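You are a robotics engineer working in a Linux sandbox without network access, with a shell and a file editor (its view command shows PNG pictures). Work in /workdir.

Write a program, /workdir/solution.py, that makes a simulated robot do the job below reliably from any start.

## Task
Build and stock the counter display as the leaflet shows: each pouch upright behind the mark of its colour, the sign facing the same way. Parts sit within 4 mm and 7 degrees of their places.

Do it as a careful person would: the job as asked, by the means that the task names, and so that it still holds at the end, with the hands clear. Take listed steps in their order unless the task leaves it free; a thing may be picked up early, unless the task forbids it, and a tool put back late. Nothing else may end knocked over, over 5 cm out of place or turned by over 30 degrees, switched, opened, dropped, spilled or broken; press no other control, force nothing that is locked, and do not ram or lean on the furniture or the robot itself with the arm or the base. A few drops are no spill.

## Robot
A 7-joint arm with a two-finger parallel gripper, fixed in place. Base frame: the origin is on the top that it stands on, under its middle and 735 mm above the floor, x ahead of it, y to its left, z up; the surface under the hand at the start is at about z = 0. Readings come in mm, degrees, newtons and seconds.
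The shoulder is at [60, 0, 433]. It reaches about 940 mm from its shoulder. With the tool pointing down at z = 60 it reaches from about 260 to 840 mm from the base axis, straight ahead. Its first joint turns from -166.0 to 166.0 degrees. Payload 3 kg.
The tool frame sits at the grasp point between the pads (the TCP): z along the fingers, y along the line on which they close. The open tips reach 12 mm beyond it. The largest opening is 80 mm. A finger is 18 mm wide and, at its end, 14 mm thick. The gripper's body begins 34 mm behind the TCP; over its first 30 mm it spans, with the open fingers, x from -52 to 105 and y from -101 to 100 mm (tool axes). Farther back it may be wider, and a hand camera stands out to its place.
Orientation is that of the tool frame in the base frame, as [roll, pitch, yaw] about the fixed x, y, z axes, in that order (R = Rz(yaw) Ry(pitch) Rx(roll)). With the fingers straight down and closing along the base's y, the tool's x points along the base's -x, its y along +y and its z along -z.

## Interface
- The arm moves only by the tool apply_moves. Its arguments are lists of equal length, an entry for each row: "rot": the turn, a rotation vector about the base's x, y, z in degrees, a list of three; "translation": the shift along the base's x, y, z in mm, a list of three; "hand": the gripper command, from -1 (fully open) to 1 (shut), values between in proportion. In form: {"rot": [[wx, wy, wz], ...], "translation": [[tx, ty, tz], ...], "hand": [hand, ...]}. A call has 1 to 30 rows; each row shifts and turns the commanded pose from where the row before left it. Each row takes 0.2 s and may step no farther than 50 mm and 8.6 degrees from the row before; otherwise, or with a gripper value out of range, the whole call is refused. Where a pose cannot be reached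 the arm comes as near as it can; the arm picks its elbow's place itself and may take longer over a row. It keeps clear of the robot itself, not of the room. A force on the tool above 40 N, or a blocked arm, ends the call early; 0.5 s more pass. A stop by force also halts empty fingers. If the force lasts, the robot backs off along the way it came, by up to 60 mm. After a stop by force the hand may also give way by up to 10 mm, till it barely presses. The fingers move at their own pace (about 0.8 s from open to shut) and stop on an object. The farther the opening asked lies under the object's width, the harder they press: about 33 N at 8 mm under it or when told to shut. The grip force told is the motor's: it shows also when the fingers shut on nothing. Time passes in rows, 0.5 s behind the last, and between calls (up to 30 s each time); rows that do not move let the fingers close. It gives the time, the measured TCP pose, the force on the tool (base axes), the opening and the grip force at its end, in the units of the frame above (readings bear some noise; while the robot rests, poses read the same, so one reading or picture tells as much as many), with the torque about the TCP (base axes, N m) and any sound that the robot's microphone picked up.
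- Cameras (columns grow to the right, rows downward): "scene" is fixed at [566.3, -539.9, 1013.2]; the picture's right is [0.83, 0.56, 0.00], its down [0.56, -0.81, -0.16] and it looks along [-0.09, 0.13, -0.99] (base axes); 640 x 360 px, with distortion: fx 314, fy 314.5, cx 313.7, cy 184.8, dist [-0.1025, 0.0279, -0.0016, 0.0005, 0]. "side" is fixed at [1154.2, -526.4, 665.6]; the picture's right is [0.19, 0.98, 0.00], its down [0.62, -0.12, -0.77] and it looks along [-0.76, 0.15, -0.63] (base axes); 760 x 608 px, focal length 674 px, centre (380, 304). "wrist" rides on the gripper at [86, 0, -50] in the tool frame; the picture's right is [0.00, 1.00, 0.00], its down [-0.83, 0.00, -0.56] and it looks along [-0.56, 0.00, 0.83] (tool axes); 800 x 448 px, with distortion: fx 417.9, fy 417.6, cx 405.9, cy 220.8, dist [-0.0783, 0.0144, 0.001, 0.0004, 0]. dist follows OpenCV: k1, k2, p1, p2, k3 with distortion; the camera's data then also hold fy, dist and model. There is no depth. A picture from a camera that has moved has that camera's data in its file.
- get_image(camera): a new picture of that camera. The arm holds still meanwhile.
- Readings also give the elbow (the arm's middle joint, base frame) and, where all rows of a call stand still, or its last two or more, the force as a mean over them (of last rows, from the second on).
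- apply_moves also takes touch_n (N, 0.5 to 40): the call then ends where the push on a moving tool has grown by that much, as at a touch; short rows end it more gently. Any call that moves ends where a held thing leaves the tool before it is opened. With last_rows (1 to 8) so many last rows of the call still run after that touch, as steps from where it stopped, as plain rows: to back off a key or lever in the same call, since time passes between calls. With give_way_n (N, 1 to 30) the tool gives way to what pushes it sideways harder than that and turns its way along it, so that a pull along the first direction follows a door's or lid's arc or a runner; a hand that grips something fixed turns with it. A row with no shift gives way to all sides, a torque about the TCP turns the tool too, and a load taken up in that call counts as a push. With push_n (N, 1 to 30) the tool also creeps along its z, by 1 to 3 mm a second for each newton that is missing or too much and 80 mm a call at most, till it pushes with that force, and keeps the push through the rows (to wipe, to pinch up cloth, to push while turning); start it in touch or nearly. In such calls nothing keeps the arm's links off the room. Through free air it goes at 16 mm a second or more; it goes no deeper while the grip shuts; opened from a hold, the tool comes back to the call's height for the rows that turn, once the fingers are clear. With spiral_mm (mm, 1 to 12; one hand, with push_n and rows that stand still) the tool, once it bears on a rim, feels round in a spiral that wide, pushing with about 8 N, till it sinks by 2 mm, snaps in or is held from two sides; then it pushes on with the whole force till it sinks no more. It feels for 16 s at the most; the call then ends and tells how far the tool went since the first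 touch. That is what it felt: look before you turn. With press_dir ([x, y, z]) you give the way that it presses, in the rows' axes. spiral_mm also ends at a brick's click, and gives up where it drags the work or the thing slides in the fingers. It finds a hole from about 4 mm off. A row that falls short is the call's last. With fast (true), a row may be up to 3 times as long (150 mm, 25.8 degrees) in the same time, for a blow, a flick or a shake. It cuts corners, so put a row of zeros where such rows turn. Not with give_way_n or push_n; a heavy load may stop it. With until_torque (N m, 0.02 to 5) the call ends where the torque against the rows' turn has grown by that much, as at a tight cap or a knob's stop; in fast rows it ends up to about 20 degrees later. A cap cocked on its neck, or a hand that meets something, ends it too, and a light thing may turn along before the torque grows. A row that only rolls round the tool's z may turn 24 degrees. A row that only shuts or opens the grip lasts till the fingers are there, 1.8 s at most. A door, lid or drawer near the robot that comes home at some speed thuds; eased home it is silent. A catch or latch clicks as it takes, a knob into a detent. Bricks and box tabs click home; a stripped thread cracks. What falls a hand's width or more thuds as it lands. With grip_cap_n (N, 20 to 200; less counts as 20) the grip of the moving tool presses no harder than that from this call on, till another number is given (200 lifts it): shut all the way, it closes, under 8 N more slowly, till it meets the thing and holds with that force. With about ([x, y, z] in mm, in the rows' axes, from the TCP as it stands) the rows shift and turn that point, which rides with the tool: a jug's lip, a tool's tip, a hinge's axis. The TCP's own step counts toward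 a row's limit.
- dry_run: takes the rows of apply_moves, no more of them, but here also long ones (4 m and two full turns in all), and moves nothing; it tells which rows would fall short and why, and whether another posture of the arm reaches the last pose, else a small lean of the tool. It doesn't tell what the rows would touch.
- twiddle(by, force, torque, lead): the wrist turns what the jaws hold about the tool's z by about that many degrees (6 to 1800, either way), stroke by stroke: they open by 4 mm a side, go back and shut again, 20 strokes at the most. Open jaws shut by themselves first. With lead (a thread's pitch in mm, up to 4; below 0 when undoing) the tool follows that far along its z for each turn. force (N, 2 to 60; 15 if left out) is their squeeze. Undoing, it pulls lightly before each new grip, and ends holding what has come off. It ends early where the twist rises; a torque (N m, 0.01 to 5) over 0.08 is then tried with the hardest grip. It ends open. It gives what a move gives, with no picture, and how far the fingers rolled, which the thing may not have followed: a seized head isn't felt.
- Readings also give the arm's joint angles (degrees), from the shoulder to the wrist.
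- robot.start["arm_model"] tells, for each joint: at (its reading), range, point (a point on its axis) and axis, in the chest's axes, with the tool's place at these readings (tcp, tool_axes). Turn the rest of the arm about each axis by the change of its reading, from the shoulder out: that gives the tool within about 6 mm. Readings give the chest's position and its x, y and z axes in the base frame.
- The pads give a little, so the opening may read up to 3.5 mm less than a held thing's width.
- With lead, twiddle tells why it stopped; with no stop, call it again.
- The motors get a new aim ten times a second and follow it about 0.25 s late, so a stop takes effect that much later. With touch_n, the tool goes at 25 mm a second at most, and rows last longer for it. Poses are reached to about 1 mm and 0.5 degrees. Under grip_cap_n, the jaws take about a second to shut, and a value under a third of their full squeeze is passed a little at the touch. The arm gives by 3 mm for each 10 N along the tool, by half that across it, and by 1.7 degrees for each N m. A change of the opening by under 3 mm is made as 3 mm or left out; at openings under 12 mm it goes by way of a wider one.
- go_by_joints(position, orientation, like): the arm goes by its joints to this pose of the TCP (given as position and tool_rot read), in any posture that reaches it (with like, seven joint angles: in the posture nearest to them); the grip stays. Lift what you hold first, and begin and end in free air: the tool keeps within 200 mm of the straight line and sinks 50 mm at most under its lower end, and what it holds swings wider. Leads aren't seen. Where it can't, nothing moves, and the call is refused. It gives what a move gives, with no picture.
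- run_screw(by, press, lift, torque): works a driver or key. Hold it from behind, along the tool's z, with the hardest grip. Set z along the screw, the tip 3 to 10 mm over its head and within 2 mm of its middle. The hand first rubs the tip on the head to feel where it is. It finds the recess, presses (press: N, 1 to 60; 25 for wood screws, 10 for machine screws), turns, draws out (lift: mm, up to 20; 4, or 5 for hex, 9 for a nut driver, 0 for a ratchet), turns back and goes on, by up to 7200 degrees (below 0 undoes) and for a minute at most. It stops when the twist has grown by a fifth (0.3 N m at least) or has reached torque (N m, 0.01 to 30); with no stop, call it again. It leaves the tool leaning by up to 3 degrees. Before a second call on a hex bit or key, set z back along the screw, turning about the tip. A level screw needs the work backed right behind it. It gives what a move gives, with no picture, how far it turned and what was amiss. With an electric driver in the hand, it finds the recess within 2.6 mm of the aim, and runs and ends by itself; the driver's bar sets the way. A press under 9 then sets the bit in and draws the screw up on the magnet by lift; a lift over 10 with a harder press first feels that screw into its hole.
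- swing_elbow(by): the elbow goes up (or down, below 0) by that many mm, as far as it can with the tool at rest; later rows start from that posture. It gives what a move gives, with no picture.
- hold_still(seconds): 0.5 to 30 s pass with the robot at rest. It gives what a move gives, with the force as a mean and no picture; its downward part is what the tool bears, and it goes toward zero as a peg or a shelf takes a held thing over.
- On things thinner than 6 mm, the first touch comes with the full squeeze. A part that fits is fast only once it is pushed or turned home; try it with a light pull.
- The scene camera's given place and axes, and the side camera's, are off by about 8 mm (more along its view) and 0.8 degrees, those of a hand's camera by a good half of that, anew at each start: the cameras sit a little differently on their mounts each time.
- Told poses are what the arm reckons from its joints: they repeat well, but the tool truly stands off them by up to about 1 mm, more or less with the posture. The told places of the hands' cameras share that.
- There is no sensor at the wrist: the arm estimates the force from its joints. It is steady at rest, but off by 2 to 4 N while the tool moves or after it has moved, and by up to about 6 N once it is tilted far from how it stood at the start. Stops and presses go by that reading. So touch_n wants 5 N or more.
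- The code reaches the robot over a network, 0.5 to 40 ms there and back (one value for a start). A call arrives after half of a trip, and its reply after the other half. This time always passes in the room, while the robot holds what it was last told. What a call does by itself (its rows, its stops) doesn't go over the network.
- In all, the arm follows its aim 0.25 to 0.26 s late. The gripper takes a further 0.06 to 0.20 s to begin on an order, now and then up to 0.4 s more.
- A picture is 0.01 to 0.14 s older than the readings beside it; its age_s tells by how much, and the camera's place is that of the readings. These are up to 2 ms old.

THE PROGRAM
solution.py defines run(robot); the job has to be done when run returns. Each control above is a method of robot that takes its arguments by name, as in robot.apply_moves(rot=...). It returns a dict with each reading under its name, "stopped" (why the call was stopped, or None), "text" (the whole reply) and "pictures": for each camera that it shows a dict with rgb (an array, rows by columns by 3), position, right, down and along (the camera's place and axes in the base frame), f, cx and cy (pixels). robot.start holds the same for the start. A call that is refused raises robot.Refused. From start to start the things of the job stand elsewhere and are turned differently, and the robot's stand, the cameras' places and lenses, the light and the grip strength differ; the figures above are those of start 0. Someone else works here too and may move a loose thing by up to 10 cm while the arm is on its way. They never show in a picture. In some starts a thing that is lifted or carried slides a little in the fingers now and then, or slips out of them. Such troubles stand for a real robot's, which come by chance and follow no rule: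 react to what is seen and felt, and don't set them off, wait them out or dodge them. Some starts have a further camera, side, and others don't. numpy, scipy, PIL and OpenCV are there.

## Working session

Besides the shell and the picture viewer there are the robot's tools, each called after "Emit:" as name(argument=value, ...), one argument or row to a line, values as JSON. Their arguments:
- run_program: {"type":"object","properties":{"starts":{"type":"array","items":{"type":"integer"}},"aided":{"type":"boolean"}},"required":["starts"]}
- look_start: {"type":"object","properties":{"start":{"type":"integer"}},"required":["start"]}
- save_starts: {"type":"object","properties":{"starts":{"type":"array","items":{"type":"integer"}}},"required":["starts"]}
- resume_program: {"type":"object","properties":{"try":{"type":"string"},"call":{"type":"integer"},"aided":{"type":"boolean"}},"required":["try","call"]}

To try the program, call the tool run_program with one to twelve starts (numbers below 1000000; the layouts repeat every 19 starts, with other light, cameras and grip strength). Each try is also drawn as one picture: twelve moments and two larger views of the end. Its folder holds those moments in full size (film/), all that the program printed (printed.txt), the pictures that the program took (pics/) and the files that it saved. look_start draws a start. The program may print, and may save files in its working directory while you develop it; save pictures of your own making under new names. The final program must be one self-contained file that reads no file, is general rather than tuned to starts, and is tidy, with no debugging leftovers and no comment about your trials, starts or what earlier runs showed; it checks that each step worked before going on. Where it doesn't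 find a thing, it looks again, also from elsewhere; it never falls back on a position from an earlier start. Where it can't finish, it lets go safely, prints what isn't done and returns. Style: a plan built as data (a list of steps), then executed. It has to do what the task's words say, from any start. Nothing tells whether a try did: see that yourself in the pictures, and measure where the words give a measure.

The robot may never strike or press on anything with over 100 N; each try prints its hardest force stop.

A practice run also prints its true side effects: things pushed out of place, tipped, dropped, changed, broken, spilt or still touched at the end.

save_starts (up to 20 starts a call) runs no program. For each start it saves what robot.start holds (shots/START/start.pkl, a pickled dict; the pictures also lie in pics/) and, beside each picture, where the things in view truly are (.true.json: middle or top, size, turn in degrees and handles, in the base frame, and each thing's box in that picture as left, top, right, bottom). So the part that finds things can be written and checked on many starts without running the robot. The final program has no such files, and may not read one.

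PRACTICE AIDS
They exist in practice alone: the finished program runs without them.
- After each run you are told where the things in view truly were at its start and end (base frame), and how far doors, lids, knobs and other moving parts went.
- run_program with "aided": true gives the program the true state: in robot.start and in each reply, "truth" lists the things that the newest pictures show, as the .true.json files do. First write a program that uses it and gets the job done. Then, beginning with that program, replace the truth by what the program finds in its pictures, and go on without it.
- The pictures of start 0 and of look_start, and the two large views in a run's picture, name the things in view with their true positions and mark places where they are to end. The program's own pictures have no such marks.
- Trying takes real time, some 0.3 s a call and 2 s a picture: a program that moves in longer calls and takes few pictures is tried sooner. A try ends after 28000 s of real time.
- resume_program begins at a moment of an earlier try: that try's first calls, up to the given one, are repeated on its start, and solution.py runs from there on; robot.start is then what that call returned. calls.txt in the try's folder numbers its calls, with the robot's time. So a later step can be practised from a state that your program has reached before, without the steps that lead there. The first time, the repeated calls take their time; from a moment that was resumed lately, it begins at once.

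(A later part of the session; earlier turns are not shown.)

```bash
cd /workdir; cat src/25_kinds.py src/30_arm.py
```

```text
# ---------------------------------------------------------------- the kit and the plan

@dataclass(frozen=True, eq=False)
class Kind:
    name: str
    shape: Shape
    patches: tuple = ()         # level cuts (x, y, half length, half width, z) in which its colour shows
    colourings: tuple = ()      # the colours that those patches may have
    floor: float = 6.0          # the height at which it stands at first
    sure: float = 0.68          # the share of its edges that proves it to be there
    holds: tuple = ()           # places (x, y) on its upper edge where it may be held, the best first
    depth: float = 0.0          # how far under that edge the fingertips may go
    heading: float = 0.0        # of the hand, in the part's frame, for pads flat on its faces
    thickness: float = 5.5      # the opening when it is held there
    ajar: float = 13.0          # the opening with which the fingers go round it
    reversible: bool = False    # it may go in either way round
    hops: tuple = ()            # offsets (x, y) for each try at putting it in; a side's also hold its splay
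    slack: float = 10.0         # it counts as home if it stops no farther over its seat
    play: tuple = (1.5, 1.5, 1.5, 1.5, 1, 1)    # the doubt of its pose once it is let go there
    spans: tuple = ()           # where it may be pinched if it has fallen: (x, y, z, axis, width)
    stances: tuple = ()         # how it may be set down: (cost, turn about x, turn about y)

    @property
    def axes(self):
        """A pose in its middle, with x along it."""
        return shift(*self.shape.middle) @ spin(z=self.heading)

    def proved(self, fit, allowance=0.0):
        return fit.support > self.sure - allowance and fit.ends > 0.75 * self.sure - allowance / 2


def both_ways(*places, y=0):
    return ((0, y), *[(sign * x, y) for x in places for sign in (1, -1)])


def plain(*colours):
    return tuple((colour,) * 3 for colour in colours)


def board_spans(height):
    return tuple((x, 0, height / 2, axis, width) for axis, width in ((2, height), (1, 6))
                 for x in (0, 35, -35, 70, -70, 104, -104))


NUDGES = ((0, 0), (0, 0), (2.5, 0.8), (-2.5, -0.8), (2.5, -0.8), (-2.5, 0.8), (6, 0), (-6, 0), (11, 0), (-11, 0))
BOARD_STANCES = ((0, 0, 0), (3, 0, 90), (3, 0, -90), (FLAT, 90, 0), (FLAT, -90, 0))
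BASE = Kind('base', base_shape(), tuple((x, -55, 25, 7, 24.6) for x in MARK_X), tuple(permutations(FLAVOURS)),
            floor=0.0)
SIDE = Kind('side', side_shape(), ((0, 0, 3, 51, 30), (0, 21, 3, 30, 75), (0, 40, 3, 12, 125)), plain('card'),
            holds=tuple((0, y) for y in (42, 34, 24, 12, 4)), depth=34, heading=90, slack=6,
            hops=((0, 2.3, 0.9), (0, 2.3, 0.9), (0.35, 3, 1.2), (-0.35, 2.3, 0.9), (0, 3, 1.2)),
            spans=((0, 42, 150, 1, 22), (0, -46, 28, 2, 56),
                   *[(0, y, z, 0, 6) for y, z in ((42, 140), (44, 85), (44, 10), (0, 10), (-44, 20), (2, 85))]),
            stances=((0, 0, 0), (3, -90, 0), (FLAT, 0, 90), (FLAT, 0, -90)))
STEP = Kind('step block', step_shape(), ((0, 0, 89, 17, 46), (0, 16, 89, 3, 60)), plain('blue'),
            holds=both_ways(12, 24, 32, 38, y=16), depth=12, slack=5,
            hops=((0, 0), (0, 0), (-0.1, 0), (0, 0.8), (-0.1, -0.8), (0, 1.5), (0, -1.5)),
            spans=tuple((x, *span) for x in (0, 35, -35, 70, -70) for span in (
                (-10, 24, 2, 48), (16, 30.9, 2, 61.8), (0, 10, 1, 37.6), (0, 38, 1, 37.6))),
            stances=BOARD_STANCES)
RAIL = Kind('rail', board_shape(36), ((0, 0, 108, 3, 34), (0, 0, 108, 3, 24)), plain('pink'),
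            holds=both_ways(8, 16, 24, 34), depth=24, reversible=True, hops=NUDGES,
            spans=board_spans(36), stances=BOARD_STANCES)
SIGN = Kind('sign', board_shape(68), ((0, 0, 108, 3, 66), (0, 0, 108, 3, 54)), plain('yellow'),
            holds=both_ways(8, 16, 24), depth=30, hops=NUDGES, spans=board_spans(68), stances=BOARD_STANCES)
POUCH = Kind('pouch', pouch_shape(), ((0, 0, 21, 3, 76), (0, 0, 21, 7, 64)), plain(*FLAVOURS), sure=0.38,
             holds=both_ways(6, 12), depth=11, thickness=1.1, ajar=9, reversible=True,
             play=(2.5, 1.5, 0.8, 0.4, 0.4, 1),
             hops=((0, 0), (0, 0), (0, 1.5), (0, -1.5), (2, 0), (-2, 0), (0, 2.5), (0, -2.5)),
             spans=((0, 0, 54, 0, 55), (0, 0, 44, 0, 55), (0, 0, 25, 0, 55), (0, 0, 46, 1, 21), (0, 0, 20, 1, 21)),
             stances=((0, 0, 0), (0.5, 8, 0), (0.5, -8, 0), (5, 0, 90), (5, 0, -90), (FLAT, 90, 0), (FLAT, -90, 0)))
LEAFLET = Kind('leaflet', leaflet_shape(9), floor=0.0)
MARK = Kind('mark', Shape([box((-28, 28), (-66.5, -45), (0, 25))]))
PARTS = (SIGN, RAIL, SIDE, POUCH, STEP)
SHUTS_IN = {RAIL: (SIDE, STEP), POUCH: (RAIL,)}
STANCES = (spin(), spin(y=90), spin(y=-90), spin(x=90), spin(x=-90), spin(x=180))


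@dataclass(frozen=True)
class Step:
    name: str
    kind: Kind
    seat: tuple         # the middle of the part's foot, in the base's frame
    entry: float        # the height over the seat at which the part first comes between others
    mark: int = None    # the colour mark that a pouch stands behind
    berth: float = 0.0  # how far it keeps along x from its neighbour on the way in
    drops: range = range(1)     # how far over its seat it may be let go


def row_of_pouches(row, y, z, drops):
    return [Step(f'{row} {place} pouch', POUCH, (MARK_X[mark], y, z), 92, mark, 2 * (mark - 1), drops)
            for mark, place in ((1, 'middle'), (0, 'left'), (2, 'right'))]


PLAN = [
    Step('left side', SIDE, (-SIDE_X, 0, 10), 14),
    Step('right side', SIDE, (SIDE_X, 0, 10), 14),
    Step('step block', STEP, (0, 8, 16), 126),
    Step('front rail', RAIL, (0, -40, 30), 36),
    Step('middle rail', RAIL, (0, -8, 70), 36),
    Step('back rail', RAIL, (0, 24, 105.2), 36),
    *row_of_pouches('back', 8.3, 64, drops=range(1)),
    *row_of_pouches('front', -24.3, 24, drops=range(15)),
    Step('sign', SIGN, (0, 40, 142), 36),
]


@dataclass(eq=False)
class Thing:
    kind: Kind
    pose: np.ndarray
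    colours: tuple = None
    step: Step = None       # the step that has put it into the display
    seated: bool = None     # whether it sits there as it should; None till that is seen
    astray: bool = False    # it does not stand upright on its tray
    gone: bool = False      # it is known to have left this pose

    @property
    def shape(self):
        return self.kind.shape

    @property
    def middle(self):
        return apply(self.pose, self.shape.middle)

    def showing(self, colour):
        """What there is of a colour on it, as a list of things."""
        if self.kind is BASE and colour in FLAVOURS:
            return [Thing(MARK, self.pose @ shift(x=MARK_X[self.colours.index(colour)]))]
        return [self] * (self.kind is LEAFLET or colour == ('card' if self.kind is BASE else self.colours[0]))

    def depths_in(self, other):
        """How deep each point of its skin lies inside another thing."""
        return -other.shape.distance(apply(inv(other.pose) @ self.pose, self.shape.skin))

    def overlaps(self, other):
        return (self.depths_in(other) > -2).mean() > 0.08

    def pierces(self, other):
        if self.kind is other.kind and math.dist(self.middle, other.middle) < 1.4 * self.shape.half.min():
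            return True
        limit = 0.3 if self.kind is other.kind is POUCH else 0.04
        return other.kind is not LEAFLET and (self.depths_in(other) > 2.5).mean() > limit


# ---------------------------------------------------------------- the arm

class Trouble(Exception):
    """Something went otherwise than planned; the step is begun anew."""


class Kinematics:
    """The arm's chain, for choosing postures with the elbow up and the joints off their stops."""

    def __init__(self, start):
        model = start['arm_model']
        axes, origin = np.array(start['chest axes'], float).T, np.array(start['chest position'], float)
        self.at = np.array(model['at'], float)
        self.low, self.high = np.array(model['range'], float).T
        self.points = np.array(model['point']) @ axes.T + origin
        self.axes = np.array([unit(axes @ axis) for axis in model['axis']])
        self.tool = pose(axes @ np.array(model['tool_axes']).T, axes @ model['tcp'] + origin)
        self.shoulder = self.points[0]

    def bearing(self, places):
        away = np.asarray(places)[..., :2] - self.shoulder[:2]
        return np.degrees(np.arctan2(away[..., 1], away[..., 0]))

    def forward(self, joints):
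        """Tool poses, and each joint's point and axis, for rows of joint angles."""
        chain = np.tile(np.eye(4), (len(joints), 1, 1))
        points, axes = [], []
        for point, axis, angle in zip(self.points, self.axes, np.radians(joints - self.at).T):
            points.append(chain[:, :3, :3] @ point + chain[:, :3, 3])
            axes.append(chain[:, :3, :3] @ axis)
            twist = np.zeros((4, 4))
            twist[:3, :3], twist[:3, 3] = np.cross(np.eye(3), axis), np.cross(point, axis)
            chain = chain @ (np.eye(4) + np.multiply.outer(np.sin(angle), twist)
                             + np.multiply.outer(1 - np.cos(angle), twist @ twist))
        return chain @ self.tool, np.stack(points, 1), np.stack(axes, 1)

    def solve(self, poses, seeds=None):
        """Joint angles for each tool pose, and how strained each posture is (inf if out of reach)."""
        poses = np.asarray(poses)
        if seeds is not None:
            return self.descend(poses, np.array(seeds, float))
        bearing = self.bearing(poses[:, :3, 3])
        heading = np.degrees(np.arctan2(poses[:, 1, 1], poses[:, 0, 1])) - 90
        middle = (self.low[6] + self.high[6]) / 2
        seeds = np.tile([0., 25, 0, 115, 0, 40, 0], (len(poses), 1))
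        seeds[:, 0], seeds[:, 6] = bearing, middle + wrap(bearing - heading - middle)
        joints, strain = self.descend(poses, seeds.copy())
        hard = np.flatnonzero((strain > 5) & (joints[:, 3] > 100))
        for swing in (-30, 30) if len(hard) else ():
            other, other_strain = self.descend(poses[hard], seeds[hard] + [-swing, 0, swing, 0, 0, 0, 0])
            better = other_strain < strain[hard]
            joints[hard[better]], strain[hard[better]] = other[better], other_strain[better]
        return joints, strain

    def descend(self, poses, joints):
        upright = np.array([0, 0, 1, 0, 0, 0, 0])
        margin = np.array([12, 12, 12, 6, 12, 8, 14])
        for count in range(28):
            tools, points, axes = self.forward(joints)
            turn = Rotation.from_matrix(poses[:, :3, :3] @ tools[:, :3, :3].transpose(0, 2, 1)).as_rotvec()
            error = np.hstack([poses[:, :3, 3] - tools[:, :3, 3], 300 * turn])
            jacobian = np.radians(np.concatenate([np.cross(axes, tools[:, None, :3, 3] - points), 300 * axes], 2))
            over = joints - np.clip(joints, self.low + margin, self.high - margin)
            ease = 0.01 if count < 23 else 0.0
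            damping = 0.02 + ease * (60 * (over != 0) + upright)
            normal = jacobian @ jacobian.transpose(0, 2, 1) + damping[:, :, None] * np.eye(7)
            pull = (jacobian @ error[:, :, None])[:, :, 0] - ease * (60 * over + upright * joints)
            step = np.linalg.solve(normal, pull[:, :, None])[:, :, 0]
            joints += step * np.minimum(1, 20 / (np.abs(step).max(1, keepdims=True) + 1e-9))
        slack = np.minimum(joints - self.low, self.high - joints)
        out = np.radians(self.bearing(poses[:, :3, 3]))
        elbow = points[:, 3] - self.shoulder
        aside = np.abs(elbow[:, 1] * np.cos(out) - elbow[:, 0] * np.sin(out))
        behind = np.maximum(0, -elbow[:, 0] * np.cos(out) - elbow[:, 1] * np.sin(out))
        strain = (aside / 80) ** 2 + (behind / 70) ** 2 + (np.maximum(0, 55 - joints[:, 3]) / 10) ** 2
        strain += (np.maximum(0, np.abs(joints[:, 4]) - 55) / 30) ** 2
        strain += 6 * (np.maximum(0, 1 - slack / (2 * margin)) ** 2).sum(1)
        reached = (np.linalg.norm(error, axis=1) < 0.5) & (slack.min(1) > 1.5) & (joints[:, 3] > 32)
        natural = (aside < 160) & (behind < 130) & (np.abs(joints[:, 4]) < 115)
        return joints, np.where(reached & natural, strain, np.inf)


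def between(start, end, share):
    turn = Rotation.from_matrix(end[:3, :3] @ start[:3, :3].T).as_rotvec() * share
    return pose(Rotation.from_rotvec(turn).as_matrix() @ start[:3, :3], start[:3, 3] + share * (end - start)[:3, 3])


def gap(start, end):
    """The distance and the angle between two poses."""
    step = difference(start, end)
    return np.linalg.norm(step[:3]), np.linalg.norm(step[3:])


class Arm:
    """The robot's controls, with the commanded pose (aim) and the measured one (tool) kept up to date."""

    def __init__(self, robot):
        self.robot = robot
        self.kinematics = Kinematics(robot.start)
        self.note(robot.start)
        self.aim = self.tool
        self.asked_opening = min(self.opening, 80.0)
        self.told_mount = inv(self.tool) @ View(robot.start['pictures']['wrist']).told
        self.mount = np.eye(4)
        self.casts = {camera: np.median(View(picture).tint, (0, 1)) - ROOM_TINT
                      for camera, picture in robot.start['pictures'].items()}

    def note(self, reading):
        self.reading = reading
        self.tool = pose(Rotation.from_euler('xyz', reading['tool_rot'], degrees=True).as_matrix(), reading['position'])
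        self.joints = np.array(reading['joint angles'], float)
        self.opening = reading['opening']
        stopped = reading['stopped'] or ('a pose is out of reach' if 'out of reach' in reading['text'] else None)
        if stopped:
            self.aim = self.tool
        return stopped

    def arrival(self):
        """None if the tool has come to its aim."""
        length, angle = gap(self.aim, self.tool)
        return None if length < 6 and angle < 4 else 'the arm fell short'

    def glide(self, *goals, pace=30.0, **options):
        """Straight moves through the goals at pace mm a row.  Returns why they were stopped, or None."""
        rows = []
        for goal in goals:
            length, angle = gap(self.aim, goal)
            count = max(1, math.ceil(length / pace), math.ceil(angle / min(8.0, pace / 2)))
            turn = Rotation.from_matrix(goal[:3, :3] @ self.aim[:3, :3].T).as_rotvec(degrees=True)
            rows += [((turn / count).tolist(), ((goal - self.aim)[:3, 3] / count).tolist())] * count
            self.aim = goal
        for first in range(0, len(rows), 30):
            turns, shifts = map(list, zip(*rows[first:first + 30]))
            hand = [1 - self.asked_opening / 40] * len(turns)
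            stopped = self.note(self.robot.apply_moves(rot=turns, translation=shifts, hand=hand, **options))
            if stopped:
                return stopped
        return self.arrival()

    def swing(self, goal, joints, splits=2):
        """A move by joints to a chosen posture, in parts if need be.  Returns why it was stopped, or None."""
        angles = Rotation.from_matrix(goal[:3, :3]).as_euler('xyz', degrees=True)
        try:
            reading = self.robot.go_by_joints(position=goal[:3, 3].tolist(), orientation=angles.tolist(),
                                              like=joints.tolist())
        except self.robot.Refused as refusal:
            halfway = (self.joints + joints) / 2
            via = self.kinematics.forward(halfway[None])[0][0]
            via[2, 3] = max(via[2, 3], min(self.aim[2, 3], goal[2, 3]))
            if not splits:
                return str(refusal)
            return self.swing(via, halfway, splits - 1) or self.swing(goal, joints, splits - 1)
        self.aim = goal
        return self.note(reading) or self.arrival()

    def trim(self, goal, lead=(0, 0, 0), keen=(0, 0, 0)):
        """Brings a point in the tool's frame to its place at the goal, most exactly in the direction keen.

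        The joints move in small jerks, so that may take some tries; they stick too much for a finer turn.
        It gives up where something holds the tool back.
        """
        for _ in range(12):
            miss = apply(goal, lead) - apply(self.tool, lead)
            if gap(self.tool, goal)[1] > 0.6:
                stopped = self.glide(goal @ inv(self.tool) @ self.aim)
            elif np.linalg.norm(miss * (1, 1, 0.6)) > 0.7 or abs(miss @ keen) > 0.2:
                stopped = self.glide(shift(*0.6 * miss) @ self.aim)
            else:
                return
            if stopped or gap(self.aim, self.tool)[0] > 3.5:
                return

    def grip(self, opening):
        self.asked_opening = float(opening)
        return self.glide(self.aim)

    def rest(self, seconds=0.5):
        self.note(self.robot.hold_still(seconds=seconds))

    def picture(self, camera):
        return View(self.robot.get_image(camera=camera)['pictures'][camera], self.casts[camera])

    def look(self):
        """A picture from the hand camera, taken at rest.  Its place is reckoned from the tool's, so the two agree."""
        self.rest()
        view = self.picture('wrist')
        view.told = pose(view.told[:3, :3], apply(self.tool, self.told_mount[:3, 3]))
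        view.eye = view.told @ self.mount
        view.tool, view.opening = self.tool, self.opening
        return view

    def overview(self):
        return self.picture('scene')
```

```bash
cd /workdir; cat src/40_planner.py
```

```text
# ---------------------------------------------------------------- grasps and paths

PALM = palm_shape()
STAND = Shape([box((-235, 165), (-145, 235), (62, 112)), box((-80, 158), (-90, 90), (100, 520))], spacing=10)


def cloud_of(things):
    """Points all over the things and the robot's own stand."""
    return np.vstack([STAND.skin] + [apply(thing.pose, thing.shape.skin) for thing in things])


def clearance(shape, place, cloud, enough):
    """The least distance of a shape from the cloud and the counter, up to enough."""
    low, high = shape.corners.min(0) - enough, shape.corners.max(0) + enough
    corners = apply(place, box(*zip(low, high)))
    cloud = cloud[((cloud > corners.min(0)) & (cloud < corners.max(0))).all(1)]
    local = apply(inv(place), cloud)
    local = local[((local > low) & (local < high)).all(1)]
    return min(enough, apply(place, shape.corners)[:, 2].min(), shape.distance(local).min(initial=enough))


def cramp(room):
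    """The cost of having little clearance."""
    return max(0, 4.5 - room) / 2 + 4 * max(0, 2 - room)


class Hand:
    """The room taken by the hand, with its fingers at some opening, and by the thing that it holds."""

    def __init__(self, opening, load=None, grip=None):
        self.solids = [(PALM, np.eye(4)), (finger_shape(round(opening)), np.eye(4))]
        if load is not None:
            self.solids.append((load.shape, inv(grip)))

    def room(self, tool, cloud, enough=12.0):
        return min(clearance(shape, tool @ place, cloud, enough) for shape, place in self.solids)

    def corners(self, tool):
        return np.concatenate([apply(tool @ place, shape.corners) for shape, place in self.solids], -2)

    def lowest(self, tool):
        return self.corners(tool)[..., 2].min(-1)

    def keeps_to(self, tool, target):
        """Whether the hand stays over its work: low down only close to it."""
        corners = self.corners(tool)
        aside = np.linalg.norm(corners[:, :2] - target[:2], axis=1)
        return (aside < np.where(corners[:, 2] > CRUISE - 15, 330, 150 + 0.3 * corners[:, 2])).all()


@dataclass
class Grasp:
    grip: np.ndarray            # the tool in the part's frame, once it is held
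    width: float                # the opening then
    ajar: float                 # the opening with which the fingers go round the part
    depth: float                # how far the fingertips go past it
    way: np.ndarray             # the direction from which the hand comes, in the part's frame
    lean: tuple = (0, 0, 0)     # the turn by which the pads lean against the part, in the tool's axes
    cost: float = 0.0
    spare: float = 0.0          # by how much the fingers may stop short
    seat: np.ndarray = None     # the part in the base's frame as it is let go; None if it is to be set down first

    def pick(self, place, back=0.0):
        return place @ shift(*back * self.way) @ self.grip @ shift(z=5) @ spin(*self.lean) @ shift(z=-5)

    def sway(self, place):
        """The shift that tips the part over its foot till it lies along leaning pads."""
        return shift(*(place - self.pick(place) @ inv(self.grip))[:2, 3])


@lru_cache(maxsize=None)
def grasps_of(kind):
    """The ways to hold a part by its upper edge, with the pads well on it and the palm clear of it; the best first."""
    pad = np.array([(x, 0, z) for x in np.linspace(-8, 8, 5) for z in np.linspace(-7, 11.5, 12)])
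    skin, grasps = kind.shape.skin, []
    for (rank, hold), flip, pitch in product(enumerate(kind.holds), (0, 180), PITCHES):
        column = apply(shift(*hold) @ spin(z=kind.heading), box((-5, 5), (0,), np.arange(30, 170, 0.5)))
        top = column[kind.shape.distance(column) < 0.01, 2].max()
        turn = hand_turn(kind.heading + flip, pitch)
        tip = apply(turn, box((-9, 9), (0,), (12,)))[:, 2].min()
        for lift in np.arange(0, kind.depth - 3.5, 3.5):
            grip = shift(*hold, top - kind.depth + lift - tip) @ turn
            covered = (kind.shape.distance(apply(grip, pad)) < 0.01).mean()
            if covered > 0.2 and PALM.distance(apply(inv(grip), skin)).min() > 4:
                cost = (pitch / 17) ** 2 + 0.08 * rank + 4 * (1 - covered) + 0.06 * lift + 8 * (covered < 0.33)
                cost += 0.1 * abs(hold[0]) * (kind is POUCH)
                hinge = kind.axes[:3, 0] @ grip[:3, :3]
                grasps += [Grasp(grip, kind.thickness, kind.ajar, kind.depth, np.array([0, 0, 1.0]), lean * hinge,
                                 cost + abs(lean) * (0.6 if kind is POUCH else 1.2)) for lean in LEANS]
    return sorted(grasps, key=lambda grasp: grasp.cost)


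def laid(kind, place):
    """A part turned about its middle till its steepest axis is plumb."""
    axis = place[:3, np.abs(place[2, :3]).argmax()]
    turn = np.degrees(np.cross(axis, (0, 0, np.sign(axis[2]))))
    middle = shift(*apply(place, kind.shape.middle))
    return middle @ spin(*turn) @ inv(middle) @ place


def grounded(kind, place):
    return shift(z=-apply(place, kind.shape.hull)[:, 2].min()) @ place


def rests(kind, grips):
    """For each stance, the part's pose over the origin and, for each grip, the cost of setting it down so."""
    for cost, x, y in kind.stances:
        corners = apply(spin(x, y), kind.shape.hull)
        rest = shift(*-apply(spin(x, y), kind.shape.middle)[:2], -corners[:, 2].min()) @ spin(x, y)
        rest = shift(z=12 * (cost == FLAT)) @ rest
        tools = rest @ grips
        pitch, low = 180 - tilt_of(tools), apply(tools, PALM.hull)[..., 2].min(1)
        yield rest, np.where((pitch < 95) & (low > 7) & (Hand(60).lowest(tools) > 4),
                             cost + (pitch / 55) ** 2 + np.maximum(0, 25 - low) / 8, np.inf)


def pinches_of(thing):
    """The ways to take a fallen part with the fingertips so that it can be set down better; the best first."""
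    kind = thing.kind
    span, angle, flip, lean, aside, deep = box(range(len(kind.spans)), range(0, 360, 8), (0, 180),
                                               (0, 10, -10, 20, -20), (0, 5, -5), (0.5, 1.5, 3, 5, 8, 12)).T
    *centre, axis, width = np.array(kind.spans)[span.astype(int)].T
    frames = nudge(np.c_[np.transpose(centre), np.array([(0, 0, 90), (0, 0, 0), (90, 0, 0)])[axis.astype(int)]])
    skew = width * np.abs(np.sin(np.radians(lean)))
    grips = frames @ nudges(4, angle) @ nudges(5, flip) @ nudges(3, lean)
    grips = grips @ nudges(0, aside) @ nudges(2, deep + skew / 2 - 12)
    pitch = 180 - tilt_of(thing.pose @ grips)
    chosen = np.flatnonzero((pitch < 50) & (deep + skew < 20) & ((width > 10) | (deep > 7) & (lean == 0)))
    chosen = chosen[Hand(0).lowest(thing.pose @ grips[chosen]) > 0.7]
    costs = (pitch / 28) ** 2 + (lean / 9) ** 2 + 0.08 * np.abs(aside) + 3 / (0.5 + deep)
    costs += (np.linalg.norm(np.transpose(centre) - kind.shape.middle, axis=1) / 90) ** 2
    costs = costs[chosen] + np.min([cost + IDLE * (rest[2, :3] @ thing.pose[2, :3] > 0.9 > rest[2, 2])
                                    for rest, cost in rests(kind, grips[chosen])], 0)
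    for cost, i in sorted(zip(costs, chosen)):
        fingers, near = finger_shape(round(width[i] + 7)), apply(inv(grips[i]), kind.shape.skin)
        if np.isfinite(cost) and PALM.distance(near).min() > 4 and fingers.distance(near).min() > 0:
            yield Grasp(grips[i], width[i], min(80, width[i] + 16), 16 + deep[i], -grips[i][:3, 2],
                        cost=cost, spare=deep[i] + 1)


class Planner:
    def __init__(self, kinematics):
        self.kinematics = kinematics

    def strains(self, tools, withdrawn, cloud):
        """The arm's strain in going to and fro between poses; inf where the wrist comes too close to something."""
        joints, strain = self.kinematics.solve(tools)
        fit = np.flatnonzero(np.isfinite(strain))
        if len(fit):
            wrists = self.kinematics.forward(joints[fit])[1][:, 5]
            room = np.minimum(cKDTree(cloud).query(wrists)[0], wrists[:, 2])
            farther = self.kinematics.solve(np.asarray(withdrawn)[fit], joints[fit])[1]
            strain[fit] = np.where(room > 90, np.maximum(strain[fit], farther), np.inf)
        return strain

    @staticmethod
    def seatings(grasp, step, base, cloud, least):
        """The ways to set a part that is held so into its seat with the hand clear of the display."""
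        hand = Hand(step.kind.ajar - 3.5)
        for turn in (0, 180) if step.kind.reversible else (0,):
            seat = shift(*step.seat) @ spin(z=turn)
            room = hand.room(base @ shift(z=step.drops[-1]) @ seat @ grasp.grip, cloud)
            if room > least:
                drop = next(drop for drop in step.drops if drop == step.drops[-1]
                            or hand.room(base @ shift(z=drop) @ seat @ grasp.grip, cloud) > 2)
                swing = 0.1 + 0.03 * abs(apply(grasp.grip, (0, 0, 7))[0])
                yield replace(grasp, seat=shift(z=drop) @ seat, cost=grasp.cost + swing * drop + cramp(room))

    def seatable(self, grasps, step, base, cloud, least=1.5):
        """Those of the grasps with which the arm can seat the part, with that in their costs."""
        grasps = [seating for grasp in grasps for seating in self.seatings(grasp, step, base, cloud, least)]
        seated = np.array([base @ grasp.seat @ grasp.grip for grasp in grasps])
        strains = self.strains(seated, shift(z=step.entry + 25) @ seated, cloud) if grasps else ()
        return [replace(grasp, cost=grasp.cost + strain) for grasp, strain in zip(grasps, strains) if strain < np.inf]

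    def cheapest(self, grasps, place, cloud, failed, finish=list):
        """The best grasp that the arm reaches with the hand clear, unlike those that failed, or None."""
        grasps, best = iter(grasps), None
        for _ in range(40):
            batch = list(islice(grasps, 150))
            if not batch or best and batch[0].cost > best.cost - 1:
                break
            picks = [grasp.pick(place) for grasp in batch]
            costs = self.strains(picks, [grasp.pick(place, grasp.depth + 18) for grasp in batch], cloud)
            costs += [grasp.cost + sum(6 * (np.linalg.norm(gap(grip, grasp.grip)) < 16) for grip in failed)
                      for grasp in batch]
            for i in np.argsort(costs):
                if costs[i] >= (best.cost - 0.5 if best else np.inf):
                    break
                grasp, hand = batch[i], Hand(batch[i].ajar)
                tools = picks[i], grasp.pick(place, grasp.depth + 18), grasp.sway(place) @ picks[i]
                room = min(hand.room(tool, cloud) for tool in tools[:2 + any(grasp.lean)])
                grasp = replace(grasp, cost=costs[i] + cramp(room + 3 * (grasp.spare > 0)))
                options = finish([grasp]) if room > 0.5 else []
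                best = min(options + [best] * bool(best), key=lambda option: option.cost, default=None)
        return best

    def choose(self, thing, step, base, others, failed=()):
        """The best grasp that serves to take a part and to seat it or, failing that, to stand it up; or None."""
        cloud, grasps = cloud_of(others), grasps_of(thing.kind)
        if thing.astray:
            grasps = (replace(grasp, ajar=grasp.ajar + 7) for grasp in grasps
                      if tilt_of(grasp.pick(thing.pose)) > 85 and Hand(20).lowest(grasp.pick(thing.pose)) > 1)
        best = self.cheapest(grasps, thing.pose, cloud, failed, lambda batch: self.seatable(batch, step, base, cloud))
        return best or self.cheapest(pinches_of(thing), thing.pose, cloud, failed) if thing.astray else best

    def parkings(self, part, grip, opening, base, ground, cloud):
        """Poses on bare counter where the held part can be let go, with their costs, the cheapest first.

        There should be room for it to topple, too.  ground holds points on the counter and how far each is from
        anything but bare counter.
        """
        points, free = ground
        cloud = np.vstack([cloud] + [points[free == 0] + (0, 0, z) for z in (6, 26)])
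        spots = np.flatnonzero((free > 35) & ((points - points[0] + 1) % 30 < 2).all(1))
        crowding = np.maximum(0, 150 - cKDTree(cloud[cloud[:, 2] > 30]).query(points[spots] + (0, 0, 40))[0]) / 40
        crowding += np.maximum(0, 90 - free[spots]) / 20
        crowding += np.maximum(0, np.linalg.norm(points[spots], axis=1) - 640) / 40
        crowding += np.linalg.norm(points[spots] - base[:3, 3], axis=1) / 250
        spots, crowding = spots[np.argsort(crowding)[:150]], np.sort(crowding)[:150]
        stances = [(rest, cost[0]) for rest, cost in rests(part.kind, grip[None]) if np.isfinite(cost[0])]
        options = [(shift(*points[spot]) @ spin(z=yaw) @ rest, cost + extra) for rest, cost in stances
                   for spot, extra in zip(spots, crowding) for yaw in range(0, 360, 30)]
        if not options:
            return
        places, costs = map(np.array, zip(*options))
        costs += self.strains(places @ grip, places @ grip @ shift(z=-50), cloud)
        hand, cells = Hand(opening), cKDTree(points)
        fall = places[:, :3, part.shape.half.argmin()] * apply(places, part.shape.hull)[..., 2].max(1, keepdims=True)
        for share in (-0.9, -0.6, -0.3, 0.3, 0.6, 0.9):
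            costs += free[cells.query((places[:, :3, 3] + share * fall) * (1, 1, 0))[1]] == 0
        for cost, i in sorted(zip(costs, range(len(costs)))):
            foot = apply(places[i], part.shape.skin) * (1, 1, 0)
            if np.isfinite(cost) and free[cells.query(foot)[1]].min() > 20 and all(
                    hand.room(places[i] @ grip @ shift(z=-back), cloud) > 6 for back in (0, 50)):
                yield places[i], cost

    def park(self, part, grip, opening, step, base, others, ground):
        """The pose in which to set the held part down so that it is easily taken anew, or None."""
        tried, best = [], (np.inf, None)
        for place, cost in self.parkings(part, grip, opening, base, ground, cloud_of(others)):
            if len(tried) > (7 if best[1] is not None else 24) or cost > best[0] - 3:
                break
            if all(np.linalg.norm(np.multiply(gap(place, other), (1, 3))) > 120 for other in tried):
                tried.append(place)
                sequel = self.choose(replace(part, pose=place, astray=True), step, base, others)
                cost += 100 if sequel is None else sequel.cost + FLAT * (sequel.seat is None)
                best = min(best, (cost, place), key=lambda option: option[0])
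        return best[1]

    def strokes(self, thing, way, cloud):
        """Two tool poses between which the shut fingers can press on a part and move it some way, or None."""
        skin, hand, options = apply(thing.pose, thing.shape.skin), Hand(0), []
        for share in (0.3, 0, 0.6):
            spot = thing.middle + share * unit(way) * ((skin - thing.middle) @ unit(way)).max()
            under = skin[np.linalg.norm((skin - spot)[:, :2], axis=1) < 9]
            options += [(abs(pitch) / 15 + 2 * abs(share - 0.3),
                         shift(*spot[:2], under[:, 2].max()) @ hand_turn(heading, pitch) @ shift(z=-12))
                        for heading in range(0, 360, 20) for pitch in (0, 15, -15, 30, -30) if len(under) > 6]
        starts = np.array([start for _, start in options])
        costs = self.strains(starts, shift(*way) @ starts, cloud) + [cost for cost, _ in options]
        for i in np.argsort(costs)[:np.isfinite(costs).sum()]:
            path = [shift(*share * way) @ starts[i] for share in (0, 0.33, 0.67, 1)] + [shift(z=40) @ starts[i]]
            if all(hand.room(tool, cloud) > 2 for tool in path):
                return starts[i], shift(*way) @ starts[i]
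        return None

    @staticmethod
    def slides(thing, others, ground):
        """The shifts over the counter that run a part against nothing, a tray's rim included."""
        points, free = ground
        cells, counter = cKDTree(points), ConvexHull(points[free > 0, :2]).equations
        skin = apply(thing.pose, thing.shape.skin)
        foot = skin[skin[:, 2] < 8] * (1, 1, 0)

        def hindrance(way):
            moved = replace(thing, pose=shift(*way) @ thing.pose)
            return np.array([max(moved.depths_in(other).max() for other in others),
                             (free[cells.query(foot + way)[1]] == 0).sum(),
                             (counter @ (*moved.middle[:2], 1)).max()])

        limits = np.maximum(hindrance(np.zeros(3)) + (1.5, 0.04 * len(foot), 0), (-2, 0, -35))
        along = thing.pose[:3, thing.shape.half.argmax()]
        for angle in np.arange(0, 360, 15) + math.degrees(math.atan2(along[1], along[0])):
            for length in range(10, 241, 10):
                way = apply(spin(z=angle), (length, 0, 0))
                if (hindrance(way) > limits).any():
                    break
                if length % 30 == 0:
                    yield way

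    def drag(self, thing, step, base, others, ground):
        """A stroke that draws a part to where it can be taken or, failing that, to more room; or None."""
        cloud = cloud_of(others)
        tall = cKDTree(cloud[cloud[:, 2] > 30])
        flat = grounded(thing.kind, laid(thing.kind, thing.pose))
        holds = apply(flat, np.array(thing.kind.spans)[:, :3]) + (0, 0, 50)

        def worth(way):
            return tall.query(holds + way)[0].clip(max=130).mean() - 0.08 * np.linalg.norm(way)

        tried, fallback = [], None
        for way in sorted(self.slides(thing, others, ground), key=worth, reverse=True):
            if len(tried) < 12 and all(math.dist(way, other) > 45 for other in tried):
                tried.append(way)
                stroke = self.strokes(thing, way, cloud)
                if stroke and self.choose(replace(thing, pose=shift(*way) @ flat), step, base, others):
                    return stroke
                fallback = fallback or stroke
        return fallback

    def climb(self, tool, joints, hand, cloud, height):
        """Poses and postures from a pose upward till all that the hand bears is over a height.

        Close to the robot and at the end of its reach, the way slants and the hand leans.
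        """
        path = [(tool, joints)]
        changes = list(product((1, 0.4), (0, 25, -25, 45), (0, 7, -7, 14)))
        efforts = [4 * (1 - share) + abs(out) / 40 + abs(lean) / 9 for share, out, lean in changes]
        while hand.lowest(tool) < height - 1 and len(path) < 16:
            rise = min(45, height - hand.lowest(tool) + 3)
            outward = spin(z=self.kinematics.bearing(tool[:3, 3]))
            options = [shift(*tool[:3, 3]) @ outward @ shift(x=out, z=share * rise) @ spin(y=lean) @ outward.T
                       @ pose(tool[:3, :3], 0) for share, out, lean in changes]
            postures, strain = self.kinematics.solve(options, [joints] * len(options))
            least = min(8, hand.room(tool, cloud) - 0.5)
            best = next(i for i in np.argsort(np.minimum(strain, 1e3) + efforts) if i == 0 or min(
                hand.room(between(tool, options[i], share), cloud) for share in (0.5, 1)) > max(2, least))
            tool, joints = options[best], postures[best]
            path.append((tool, joints))
        return path

    def arch(self, start, goal, hand, cloud, least):
        """The way up from one pose and posture and down to another, so high that a swing between them is clear."""
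        for height in np.arange(least, CRUISE + 100, 32):
            up, down = (self.climb(*end, hand, cloud, height) for end in (start, goal))
            tools = self.kinematics.forward(np.linspace(up[-1][1], down[-1][1], 16))[0]
            if all(hand.room(tool, cloud, 25) >= 25 for tool in tools):
                break
        return up, down[::-1]

    def straight(self, start, goal, joints, hand, cloud):
        """Whether a short straight move keeps the arm at ease and the hand clear."""
        length, angle = gap(start, goal)
        if length > 260 or angle > 50:
            return False
        path = [between(start, goal, share) for share in np.linspace(0, 1, 3 + int(length / 20 + angle / 8))]
        strain = self.kinematics.solve(path, [joints] * len(path))[1]
        rooms = [hand.room(tool, cloud, 20) for tool in path]
        return np.isfinite(strain[1:]).all() and min(rooms) > min(rooms[0], rooms[-1]) - 1

    def vantages(self, target, distance, headings, camera, hand, cloud, count, over):
        """Tool poses over a height that show a point from far apart; the first headings are preferred.

        camera is the pose, in the tool's frame, whose z runs through where the point is to be in the picture.
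        """
        tools, costs = [], []
        for (rank, heading), pitch, stretch in product(enumerate(headings), (-8, -20, 4, 16, -32, 28), (1, 1.2, 1.45)):
            turn = hand_turn(heading, pitch)
            tools.append(shift(*target - apply(turn @ camera, (0, 0, distance * stretch))) @ turn)
            costs.append(0.1 * rank + ((pitch + 8) / 20) ** 2 + 6 * (stretch - 1))
        tools = np.array(tools)
        costs = costs + self.kinematics.solve(tools)[1]
        sights = (tools @ camera)[:, :3, 2]
        chosen = []
        while len(chosen) < count and np.isfinite(costs.min()):
            best = costs.argmin()
            costs[best] = np.inf
            tool = tools[best]
            if hand.lowest(tool) > over and hand.keeps_to(tool, target) and hand.room(tool, cloud, 30) >= 30:
                chosen.append(tool)
                costs += 6 * np.exp(-(np.linalg.norm(sights - sights[best], axis=1) / 0.45) ** 2)
        return chosen
```

```bash
cd /workdir; sed -n 1,370p src/60_job.py
```

```text
# ---------------------------------------------------------------- getting about and looking

ALL_ROUND = np.arange(0, 360, 30)
ASKANCE = np.array([60, -60, 90, -90, 120, -120, 30, -30])


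def heading_of(tool):
    return yaw_of(tool @ spin(z=90)) - 90


class Workplace:
    """What is known to stand about and to be in the hand, and the moves and looks that rest on that."""

    def __init__(self, robot):
        self.arm = Arm(robot)
        self.planner = Planner(self.arm.kinematics)
        self.things = []        # the base, the leaflet and all known parts but the held one
        self.base = None
        self.held = None
        self.grasp = None       # how the held part was taken, or where it last slid to
        self.grip = None        # the tool in the frame of the held part, as last seen
        self.grip_seen = False  # whether the last picture showed that
        self.grip_lost = False  # whether it should have, but did not

    def others(self, thing):
        return [other for other in self.things if other is not thing]

    def built(self):
        return [thing for thing in self.things if thing.step]

    def loose(self):
        return [thing for thing in self.things if thing.kind in PARTS and not thing.step]

    def hand(self):
        return Hand(self.grasp.width if self.held else self.arm.asked_opening, self.held, self.grip)

    def move(self, *goals, **options):
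        stopped = self.arm.glide(*goals, **options)
        if stopped:
            raise Trouble(f'a move was stopped: {stopped}')

    def rise(self, height=CRUISE):
        path = self.planner.climb(self.arm.aim, self.arm.joints, self.hand(), cloud_of(self.things), height)
        self.move(*[tool for tool, _ in path[1:]])

    def travel(self, goal):
        """To a pose in free air: straight if that is easy, else up, over by the joints, and down."""
        arm, hand, cloud = self.arm, self.hand(), cloud_of(self.things)
        if self.planner.straight(arm.aim, goal, arm.joints, hand, cloud):
            return self.move(goal)
        joints, strain = arm.kinematics.solve([goal])
        if np.isinf(strain[0]):
            raise Trouble('a pose is out of reach')
        steady = self.held and (self.grasp.seat is not None or self.grip_seen or self.held.kind is POUCH)
        low = steady and any(thing.kind is LEAFLET for thing in self.things)
        up, down = self.planner.arch((arm.aim, arm.joints), (goal, joints[0]), hand, cloud, CARRY if low else CRUISE)
        self.move(*[tool for tool, _ in up[1:]])
        stopped = arm.swing(*down[0])
        if stopped:
            raise Trouble(f'a swing was stopped: {stopped}')
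        self.move(*[tool for tool, _ in down[1:]])

    def look(self):
        view = self.arm.look()
        if self.held:
            self.measure_grip(view)
            view.carried = [replace(self.held, pose=view.tool @ inv(self.grip))]
        return view

    def look_at(self, target, distance, headings=ALL_ROUND, count=1, over=0):
        camera = self.arm.told_mount @ spin(x=7, y=22 if self.held else 0)
        tools = self.planner.vantages(target, distance, headings, camera, self.hand(), cloud_of(self.things),
                                      count, over)
        bearing = self.arm.kinematics.bearing(target)
        views = []
        for tool in sorted(tools, key=lambda tool: wrap(bearing - heading_of(tool) + 45)):
            self.travel(tool)
            views.append(self.look())
        return views

    def fit(self, thing, views, doubt=STILL):
        """Fits a thing that is not in the hand; the doubt's x runs along it."""
        place = thing.pose if thing.step or thing.astray else levelled(thing.pose, thing.kind.floor)
        return fit_edges(views, thing.shape, place, doubt, self.others(thing), thing.kind.axes)

    def holds(self):
        return 0.4 * self.grasp.width < self.arm.opening < self.grasp.width + (7 if self.held.astray else 3)

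    def measure_grip(self, view):
        """Where the held part sits between the pads: as it was taken, or slid and swung down by its weight.

        Of a pouch, only a sideways offset or a large change can be told, and nothing while its body is squeezed.
        """
        kind, taken = self.held.kind, self.grasp.grip
        if not self.holds():
            raise Trouble(f'the {kind.name} has left the hand')
        if kind is POUCH and self.grasp.seat is None:
            return
        place = view.tool @ inv(taken)
        hanging = taken @ shift(z=5) @ spin(y=math.degrees(math.atan2(*-view.tool[2, [0, 2]])))
        fit = firm = fit_edges([view], kind.shape, place, FIRM, self.things, taken)
        for doubt in (SLID, SWUNG, TWISTED)[:2 + (self.grasp.seat is None)] if firm.support < 1.1 * kind.sure else ():
            loose = fit_edges([view], kind.shape, place, doubt, self.things, hanging)
            if loose.support > fit.support + (0.15 if kind is POUCH else 0.09) and loose.count > 0.6 * firm.count:
                fit = loose
        self.grip_seen, grip = fit.good(0.42, 15), inv(fit.pose) @ view.tool
        self.grip_lost = not self.grip_seen and firm.count > 25 and kind is not POUCH
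        if self.grip_seen and kind is POUCH and np.linalg.norm(gap(taken, grip)) < 11:
            self.grip = taken @ shift(y=0.7 * difference(taken, grip)[1])
        elif self.grip_seen:
            self.grip, self.grasp = grip, self.grasp if fit is firm else replace(self.grasp, grip=grip)

    def measure_display(self, views):
        """Corrects the display's pose, and the views' by it.  Where little of the base shows, its parts must."""
        fit = self.fit(self.base, views)
        if fit.good(0.65):
            self.move_display(fit.pose)
            for view in views if len(views) > 1 else ():
                own = self.fit(self.base, [view], REGISTERED)
                view.eye = self.base.pose @ inv(own.pose) @ view.eye if own.good() else view.eye
            return
        fits = [fit] + [self.fit(part, views) for part in self.built() if part.kind is not POUCH]
        if sum(fit.count * (0.55 - fit.support) for fit in fits) > 8:
            raise Trouble('the display is not where it was')

    def move_display(self, place):
        change = place @ inv(self.base.pose)
        for thing in [self.base] + self.built():
            thing.pose = change @ thing.pose


class Scout(Workplace):
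    """Finds the base, the leaflet and the loose parts."""

    def __init__(self, robot):
        super().__init__(robot)
        self.calibrated = False
        self.views = []         # the pictures of the last survey
        self.former = []        # parts as they were last known, before they were to be found anew
        self.voids = []         # places where a part that was lowered met nothing
        self.refuted = {}       # for each flavour, the places where the last survey found no pouch behind its colour

    def scan(self, target, distance, headings=ALL_ROUND, count=1, over=CRUISE - 15):
        views = self.look_at(target, distance, headings, count, min(over, 200) if self.held else over)
        self.views += views
        return views

    def overview_hints(self, kinds):
        view = self.arm.overview()
        gaze = apply(view.eye, (0, 0, -view.eye[2, 3] / view.eye[2, 2]))
        found = [guess for kind in kinds for guess in guesses([view], kind, gaze, 510, 5)[:6]]
        return [(score, thing.middle) for score, thing in found] + [(0.1, place) for place in ring(gaze, 200)]

    def find_display(self):
        visited = []
        for _ in range(5):
            headings = ALL_ROUND
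            if self.base and not visited:
                lead = self.base.middle
                headings = yaw_of(self.base.pose) + 90 + np.array([0, 25, -25, 50, -50, 75, -75])
            else:
                lead = next_lead(self.overview_hints([BASE]), visited)
            visited.append(lead)
            views = self.scan(lead, 440, np.roll(headings, 4 * len(visited) - 4))
            if views and self.spot_display(views, lead) and self.pin_display():
                return
        raise Trouble('the base is not to be found')

    def spot_display(self, views, centre):
        kind = replace(BASE, colourings=(self.base.colours,)) if self.calibrated else BASE
        candidates = [guess for _, guess in guesses(views, kind, centre, 240, 4)[:4]] + [self.base] * self.calibrated
        fits = []
        for guess in candidates:
            parts = [replace(part, pose=guess.pose @ inv(self.base.pose) @ part.pose) for part in self.built()]
            fits.append((fit_edges(views, BASE.shape, guess.pose, ROUGH, parts), guess))
        fit, guess = max(fits, key=lambda fit: fit[0].support, default=(Fit(None), None))
        if not fit.good(0.52 if self.calibrated else 0.6, 60):
            return False
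        if self.base is None:
            self.base = guess
            self.things.append(guess)
        self.base.colours = guess.colours
        self.move_display(fit.pose)
        return True

    def pin_display(self):
        """Measures the base closely.  The first time, it also shows how the hand camera sits on its mount."""
        arm = self.arm
        if self.calibrated:
            fit = self.fit(self.base, self.scan(self.base.middle, 350, count=2, over=190), (3, 3, 0.6, 0.3, 0.3, 1))
            if fit.good(0.52):
                self.move_display(fit.pose)
            return fit.good(0.52)
        views = self.scan(self.base.middle, 310, count=5, over=190)
        for aside in apply(self.base.pose, box((0,), (-150, 150), (0,))):
            views += self.scan(aside, 420, count=2)
        mount, place, quality = calibrate(views, BASE.shape, self.base.pose)
        if quality > 0.8:
            arm.mount, self.base.pose, self.calibrated = mount, place, True
            for view in self.views:
                view.eye = view.told @ mount
            arm.casts['wrist'] += counter_tint(views, self.base) - TINTS['counter'][:2]
            for view in self.views:
                view.balance(arm.casts['wrist'])
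        return self.calibrated

    def colours_for(self, step):
        return step.kind.colourings[0] if step.mark is None else (self.base.colours[step.mark],) * 3

    def suits(self, part, step):
        return part.kind is step.kind and part.colours == self.colours_for(step)

    def missing(self):
        """How many parts of each kind and colouring are not known."""
        return (Counter((step.kind, self.colours_for(step)) for step in PLAN)
                - Counter((thing.kind, thing.colours) for thing in self.things))

    def recall_parts(self):
        """Takes note of the parts that are still where they were last known."""
        unseen = [part for part in self.former[::-1] if not part.gone]
        while unseen:
            lead = next_lead([(1, part.middle) for part in unseen], [])
            near = [part for part in unseen if math.dist(part.middle, lead) < 200]
            unseen = [part for part in unseen if part not in near]
            views = self.scan(lead, 420, count=3)
            for part in near:
                others = self.things + [other for other in near if not part.overlaps(other)]
                place = part.pose if part.astray else levelled(part.pose, part.kind.floor)
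                fit = fit_edges(views, part.shape, place, ADRIFT if part.astray else NUDGED, others, part.kind.axes)
                proved = part.kind.proved(fit, -0.06 * (part.kind is POUCH)) and fit.ample()
                if proved and self.missing()[part.kind, part.colours]:
                    part.pose = fit.pose
                    if not any(part.overlaps(other) for other in self.things if other.kind is part.kind):
                        self.things.append(part)
                        self.former.remove(part)

    def find_parts(self):
        visited = []
        while self.missing() and len(visited) < 9:
            kinds = [kind for kind in PARTS if any(kind is wanted for wanted, _ in self.missing())]
            hints = [(0.7 if thing.astray else 1.0, thing.middle) for thing in self.former if thing.kind in kinds]
            if len(visited) > 3 or not hints:
                hunches = self.overview_hints(kind for kind in kinds if kind is not SIDE)
                hunches += [(0.35, thing.middle) for thing in self.loose()]
                hunches += [(0.2, place) for place in ring(self.base.middle, 280)]
                hints += [hunch for hunch in hunches if 140 < math.dist(hunch[1], self.base.middle) < 480]
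                hints += [(0.3, self.base.middle)] * (len(visited) > 3)
            lead = next_lead(hints, visited)
            views = self.scan(lead, 420, ALL_ROUND + 15 * len(visited), count=3)
            visited.append(lead)
            if views and not self.spot_standing(views, kinds, lead) and (self.former or len(visited) > 3):
                self.spot_fallen(views, kinds, lead)

    def admit(self, part, views):
        """Takes note of a part that has been found.  A sign must also show which way it faces."""
        if part.kind is SIGN:
            part.pose = facing(views, part, self.things)
        if part.pose is not None and self.missing()[part.kind, part.colours]:
            self.things.append(part)

    def spot_standing(self, views, kinds, centre):
        found = []
        for kind in kinds:
            count = sum(count for (wanted, _), count in self.missing().items() if wanted is kind)
            found += identify(views, kind, centre, self.things + found, count)
        for part in found:
            others = self.things + [other for other in found if other is not part]
            level = levelled(part.pose, part.kind.floor)
            fit, upended = (fit_edges(views, part.shape, place, STILL, others, part.kind.axes)
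                            for place in (level, level @ shift(z=2 * part.shape.middle[2]) @ spin(x=180)))
            part.pose = fit.pose
            if part.kind.proved(fit, -0.06) and fit.ample() and fit.support > upended.support - 0.02:
                self.admit(part, views)
        return any(part in self.things for part in found)

    def close_in(self, views, colour, centre):
        """The fit of a fallen pouch, or None.  It is told by its label, in a closer look where its colour shows."""
        evidence = Evidence(views, POUCH, colour, centre, self.things)
        for _ in range(3):
            places = list(filter(evidence.possible, evidence.search(280, self.refuted[colour])))
            if not places:
                return None
            middle = apply(places[0], POUCH.shape.middle)
            close = self.look_at(middle, 230, count=4, over=100)
            fit = close and find_astray(close, POUCH, colour, middle, 50, self.things)
            if fit:
                return fit
            self.refuted[colour].append(middle)
        return None

    def spot_fallen(self, views, kinds, centre):
        for kind, colours in sorted(self.missing().elements(), key=lambda wanted: kinds.index(wanted[0])):
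            fit = (self.close_in(views, colours[0], centre) if kind is POUCH
                   else find_astray(views, kind, colours[0], centre, 280, self.things))
            if fit:
                standing = tilt_of(fit.pose) < 4 and abs(fit.pose[2, 3] - kind.floor) < 2.5
                self.admit(Thing(kind, fit.pose, colours, astray=not standing), views)

    def find_leaflet(self):
        former = [thing for thing in self.things if thing.kind is LEAFLET]
        rest = [thing for thing in self.things if thing not in former]
        leaflet = leaflet_in(self.views, self.base.middle, rest)
        self.things = rest + ([leaflet] if leaflet else former)

    def forget(self, parts):
        self.former += parts
        self.things = [thing for thing in self.things if thing not in parts]

    def survey(self):
        """Finds all anew; with a part in the hand, only the display."""
        self.rise()
        if self.held:
            return self.find_display()
        self.views, self.refuted = [], defaultdict(list)
        self.find_display()
        self.forget(self.loose())
        self.recall_parts()
        self.find_parts()
        self.find_leaflet()
        self.former = self.former if self.missing() else []

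    def ground(self):
        """Points on the counter, and how far each is from anything that was not seen to be bare counter."""
        grid = plane_grid(self.base.middle, 520, 10)
        values, seen = coloured(self.views, 'counter', grid, self.things)
        bare = ((values > 0.2).sum(0) > 0.6 * seen.sum(0)) & (seen.sum(0) > 1)
        fixed = cloud_of([thing for thing in self.things if thing.kind not in PARTS])
        for edge in counter_edges(View(self.arm.robot.start['pictures']['scene']), self.base.middle, fixed):
            bare &= apply(inv(edge), grid)[..., 0] < -8
        for void in self.voids:
            bare &= np.linalg.norm((grid - void)[..., :2], axis=2) > 90
        for part in self.loose():
            skin = apply(part.pose, part.shape.skin)
            if skin[:, 2].min() < 3 and part.astray:
                bare |= cKDTree(skin[:, :2]).query(grid[..., :2])[0] < 10
        labels = cv2.connectedComponents(cv2.medianBlur(bare.astype(np.uint8), 3), connectivity=4)[1]
        counter = np.isin(labels, labels[np.linalg.norm(grid - self.base.middle, axis=2) < 150]) & (labels > 0)
        return grid.reshape(-1, 3), 10 * cv2.distanceTransform(counter.astype(np.uint8), cv2.DIST_L2, 3).ravel()


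# ---------------------------------------------------------------- the job

class Job(Scout):
    def __init__(self, robot):
        super().__init__(robot)
        self.tried = defaultdict(list)  # for each step, the grips with which it has been begun
        self.put_off = set()            # the steps for which no part could be taken
        self.misses = 0                 # how often in a row a part was not got
        self.troubled = None            # the part that was in the hand at the last setback
        self.reviewed = False           # whether the whole display has been checked since it last changed

    def select(self, parts, step):
        """One of the parts and the grasp for it, or None.  The back row gets the pouches that are harder to take."""
        options = [(part, self.planner.choose(part, step, self.base.pose, self.others(part), self.tried[step]))
                   for part in parts]
        sense = -1 if step.kind is POUCH and not self.tried[step] else 1
        return min((option for option in options if option[1]), key=lambda option: sense * option[1].cost, default=None)

    def fetch(self, step):
        """Takes a part for a step, a stray first.

        A stray that gives no hold waits till its neighbours have gone, if it is out of the way; else it is drawn clear.
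        A standing part that gives no hold is treated as a stray from then on.
        """
        parts = [self.placed(step)] if self.placed(step) else [part for part in self.loose() if self.suits(part, step)]
        strays, standing = ([part for part in parts if part.astray == astray] for astray in (True, False))
        choice = self.select(strays, step)
        if not choice and all(math.dist(part.middle, self.base.middle) > 170 for part in strays):
```

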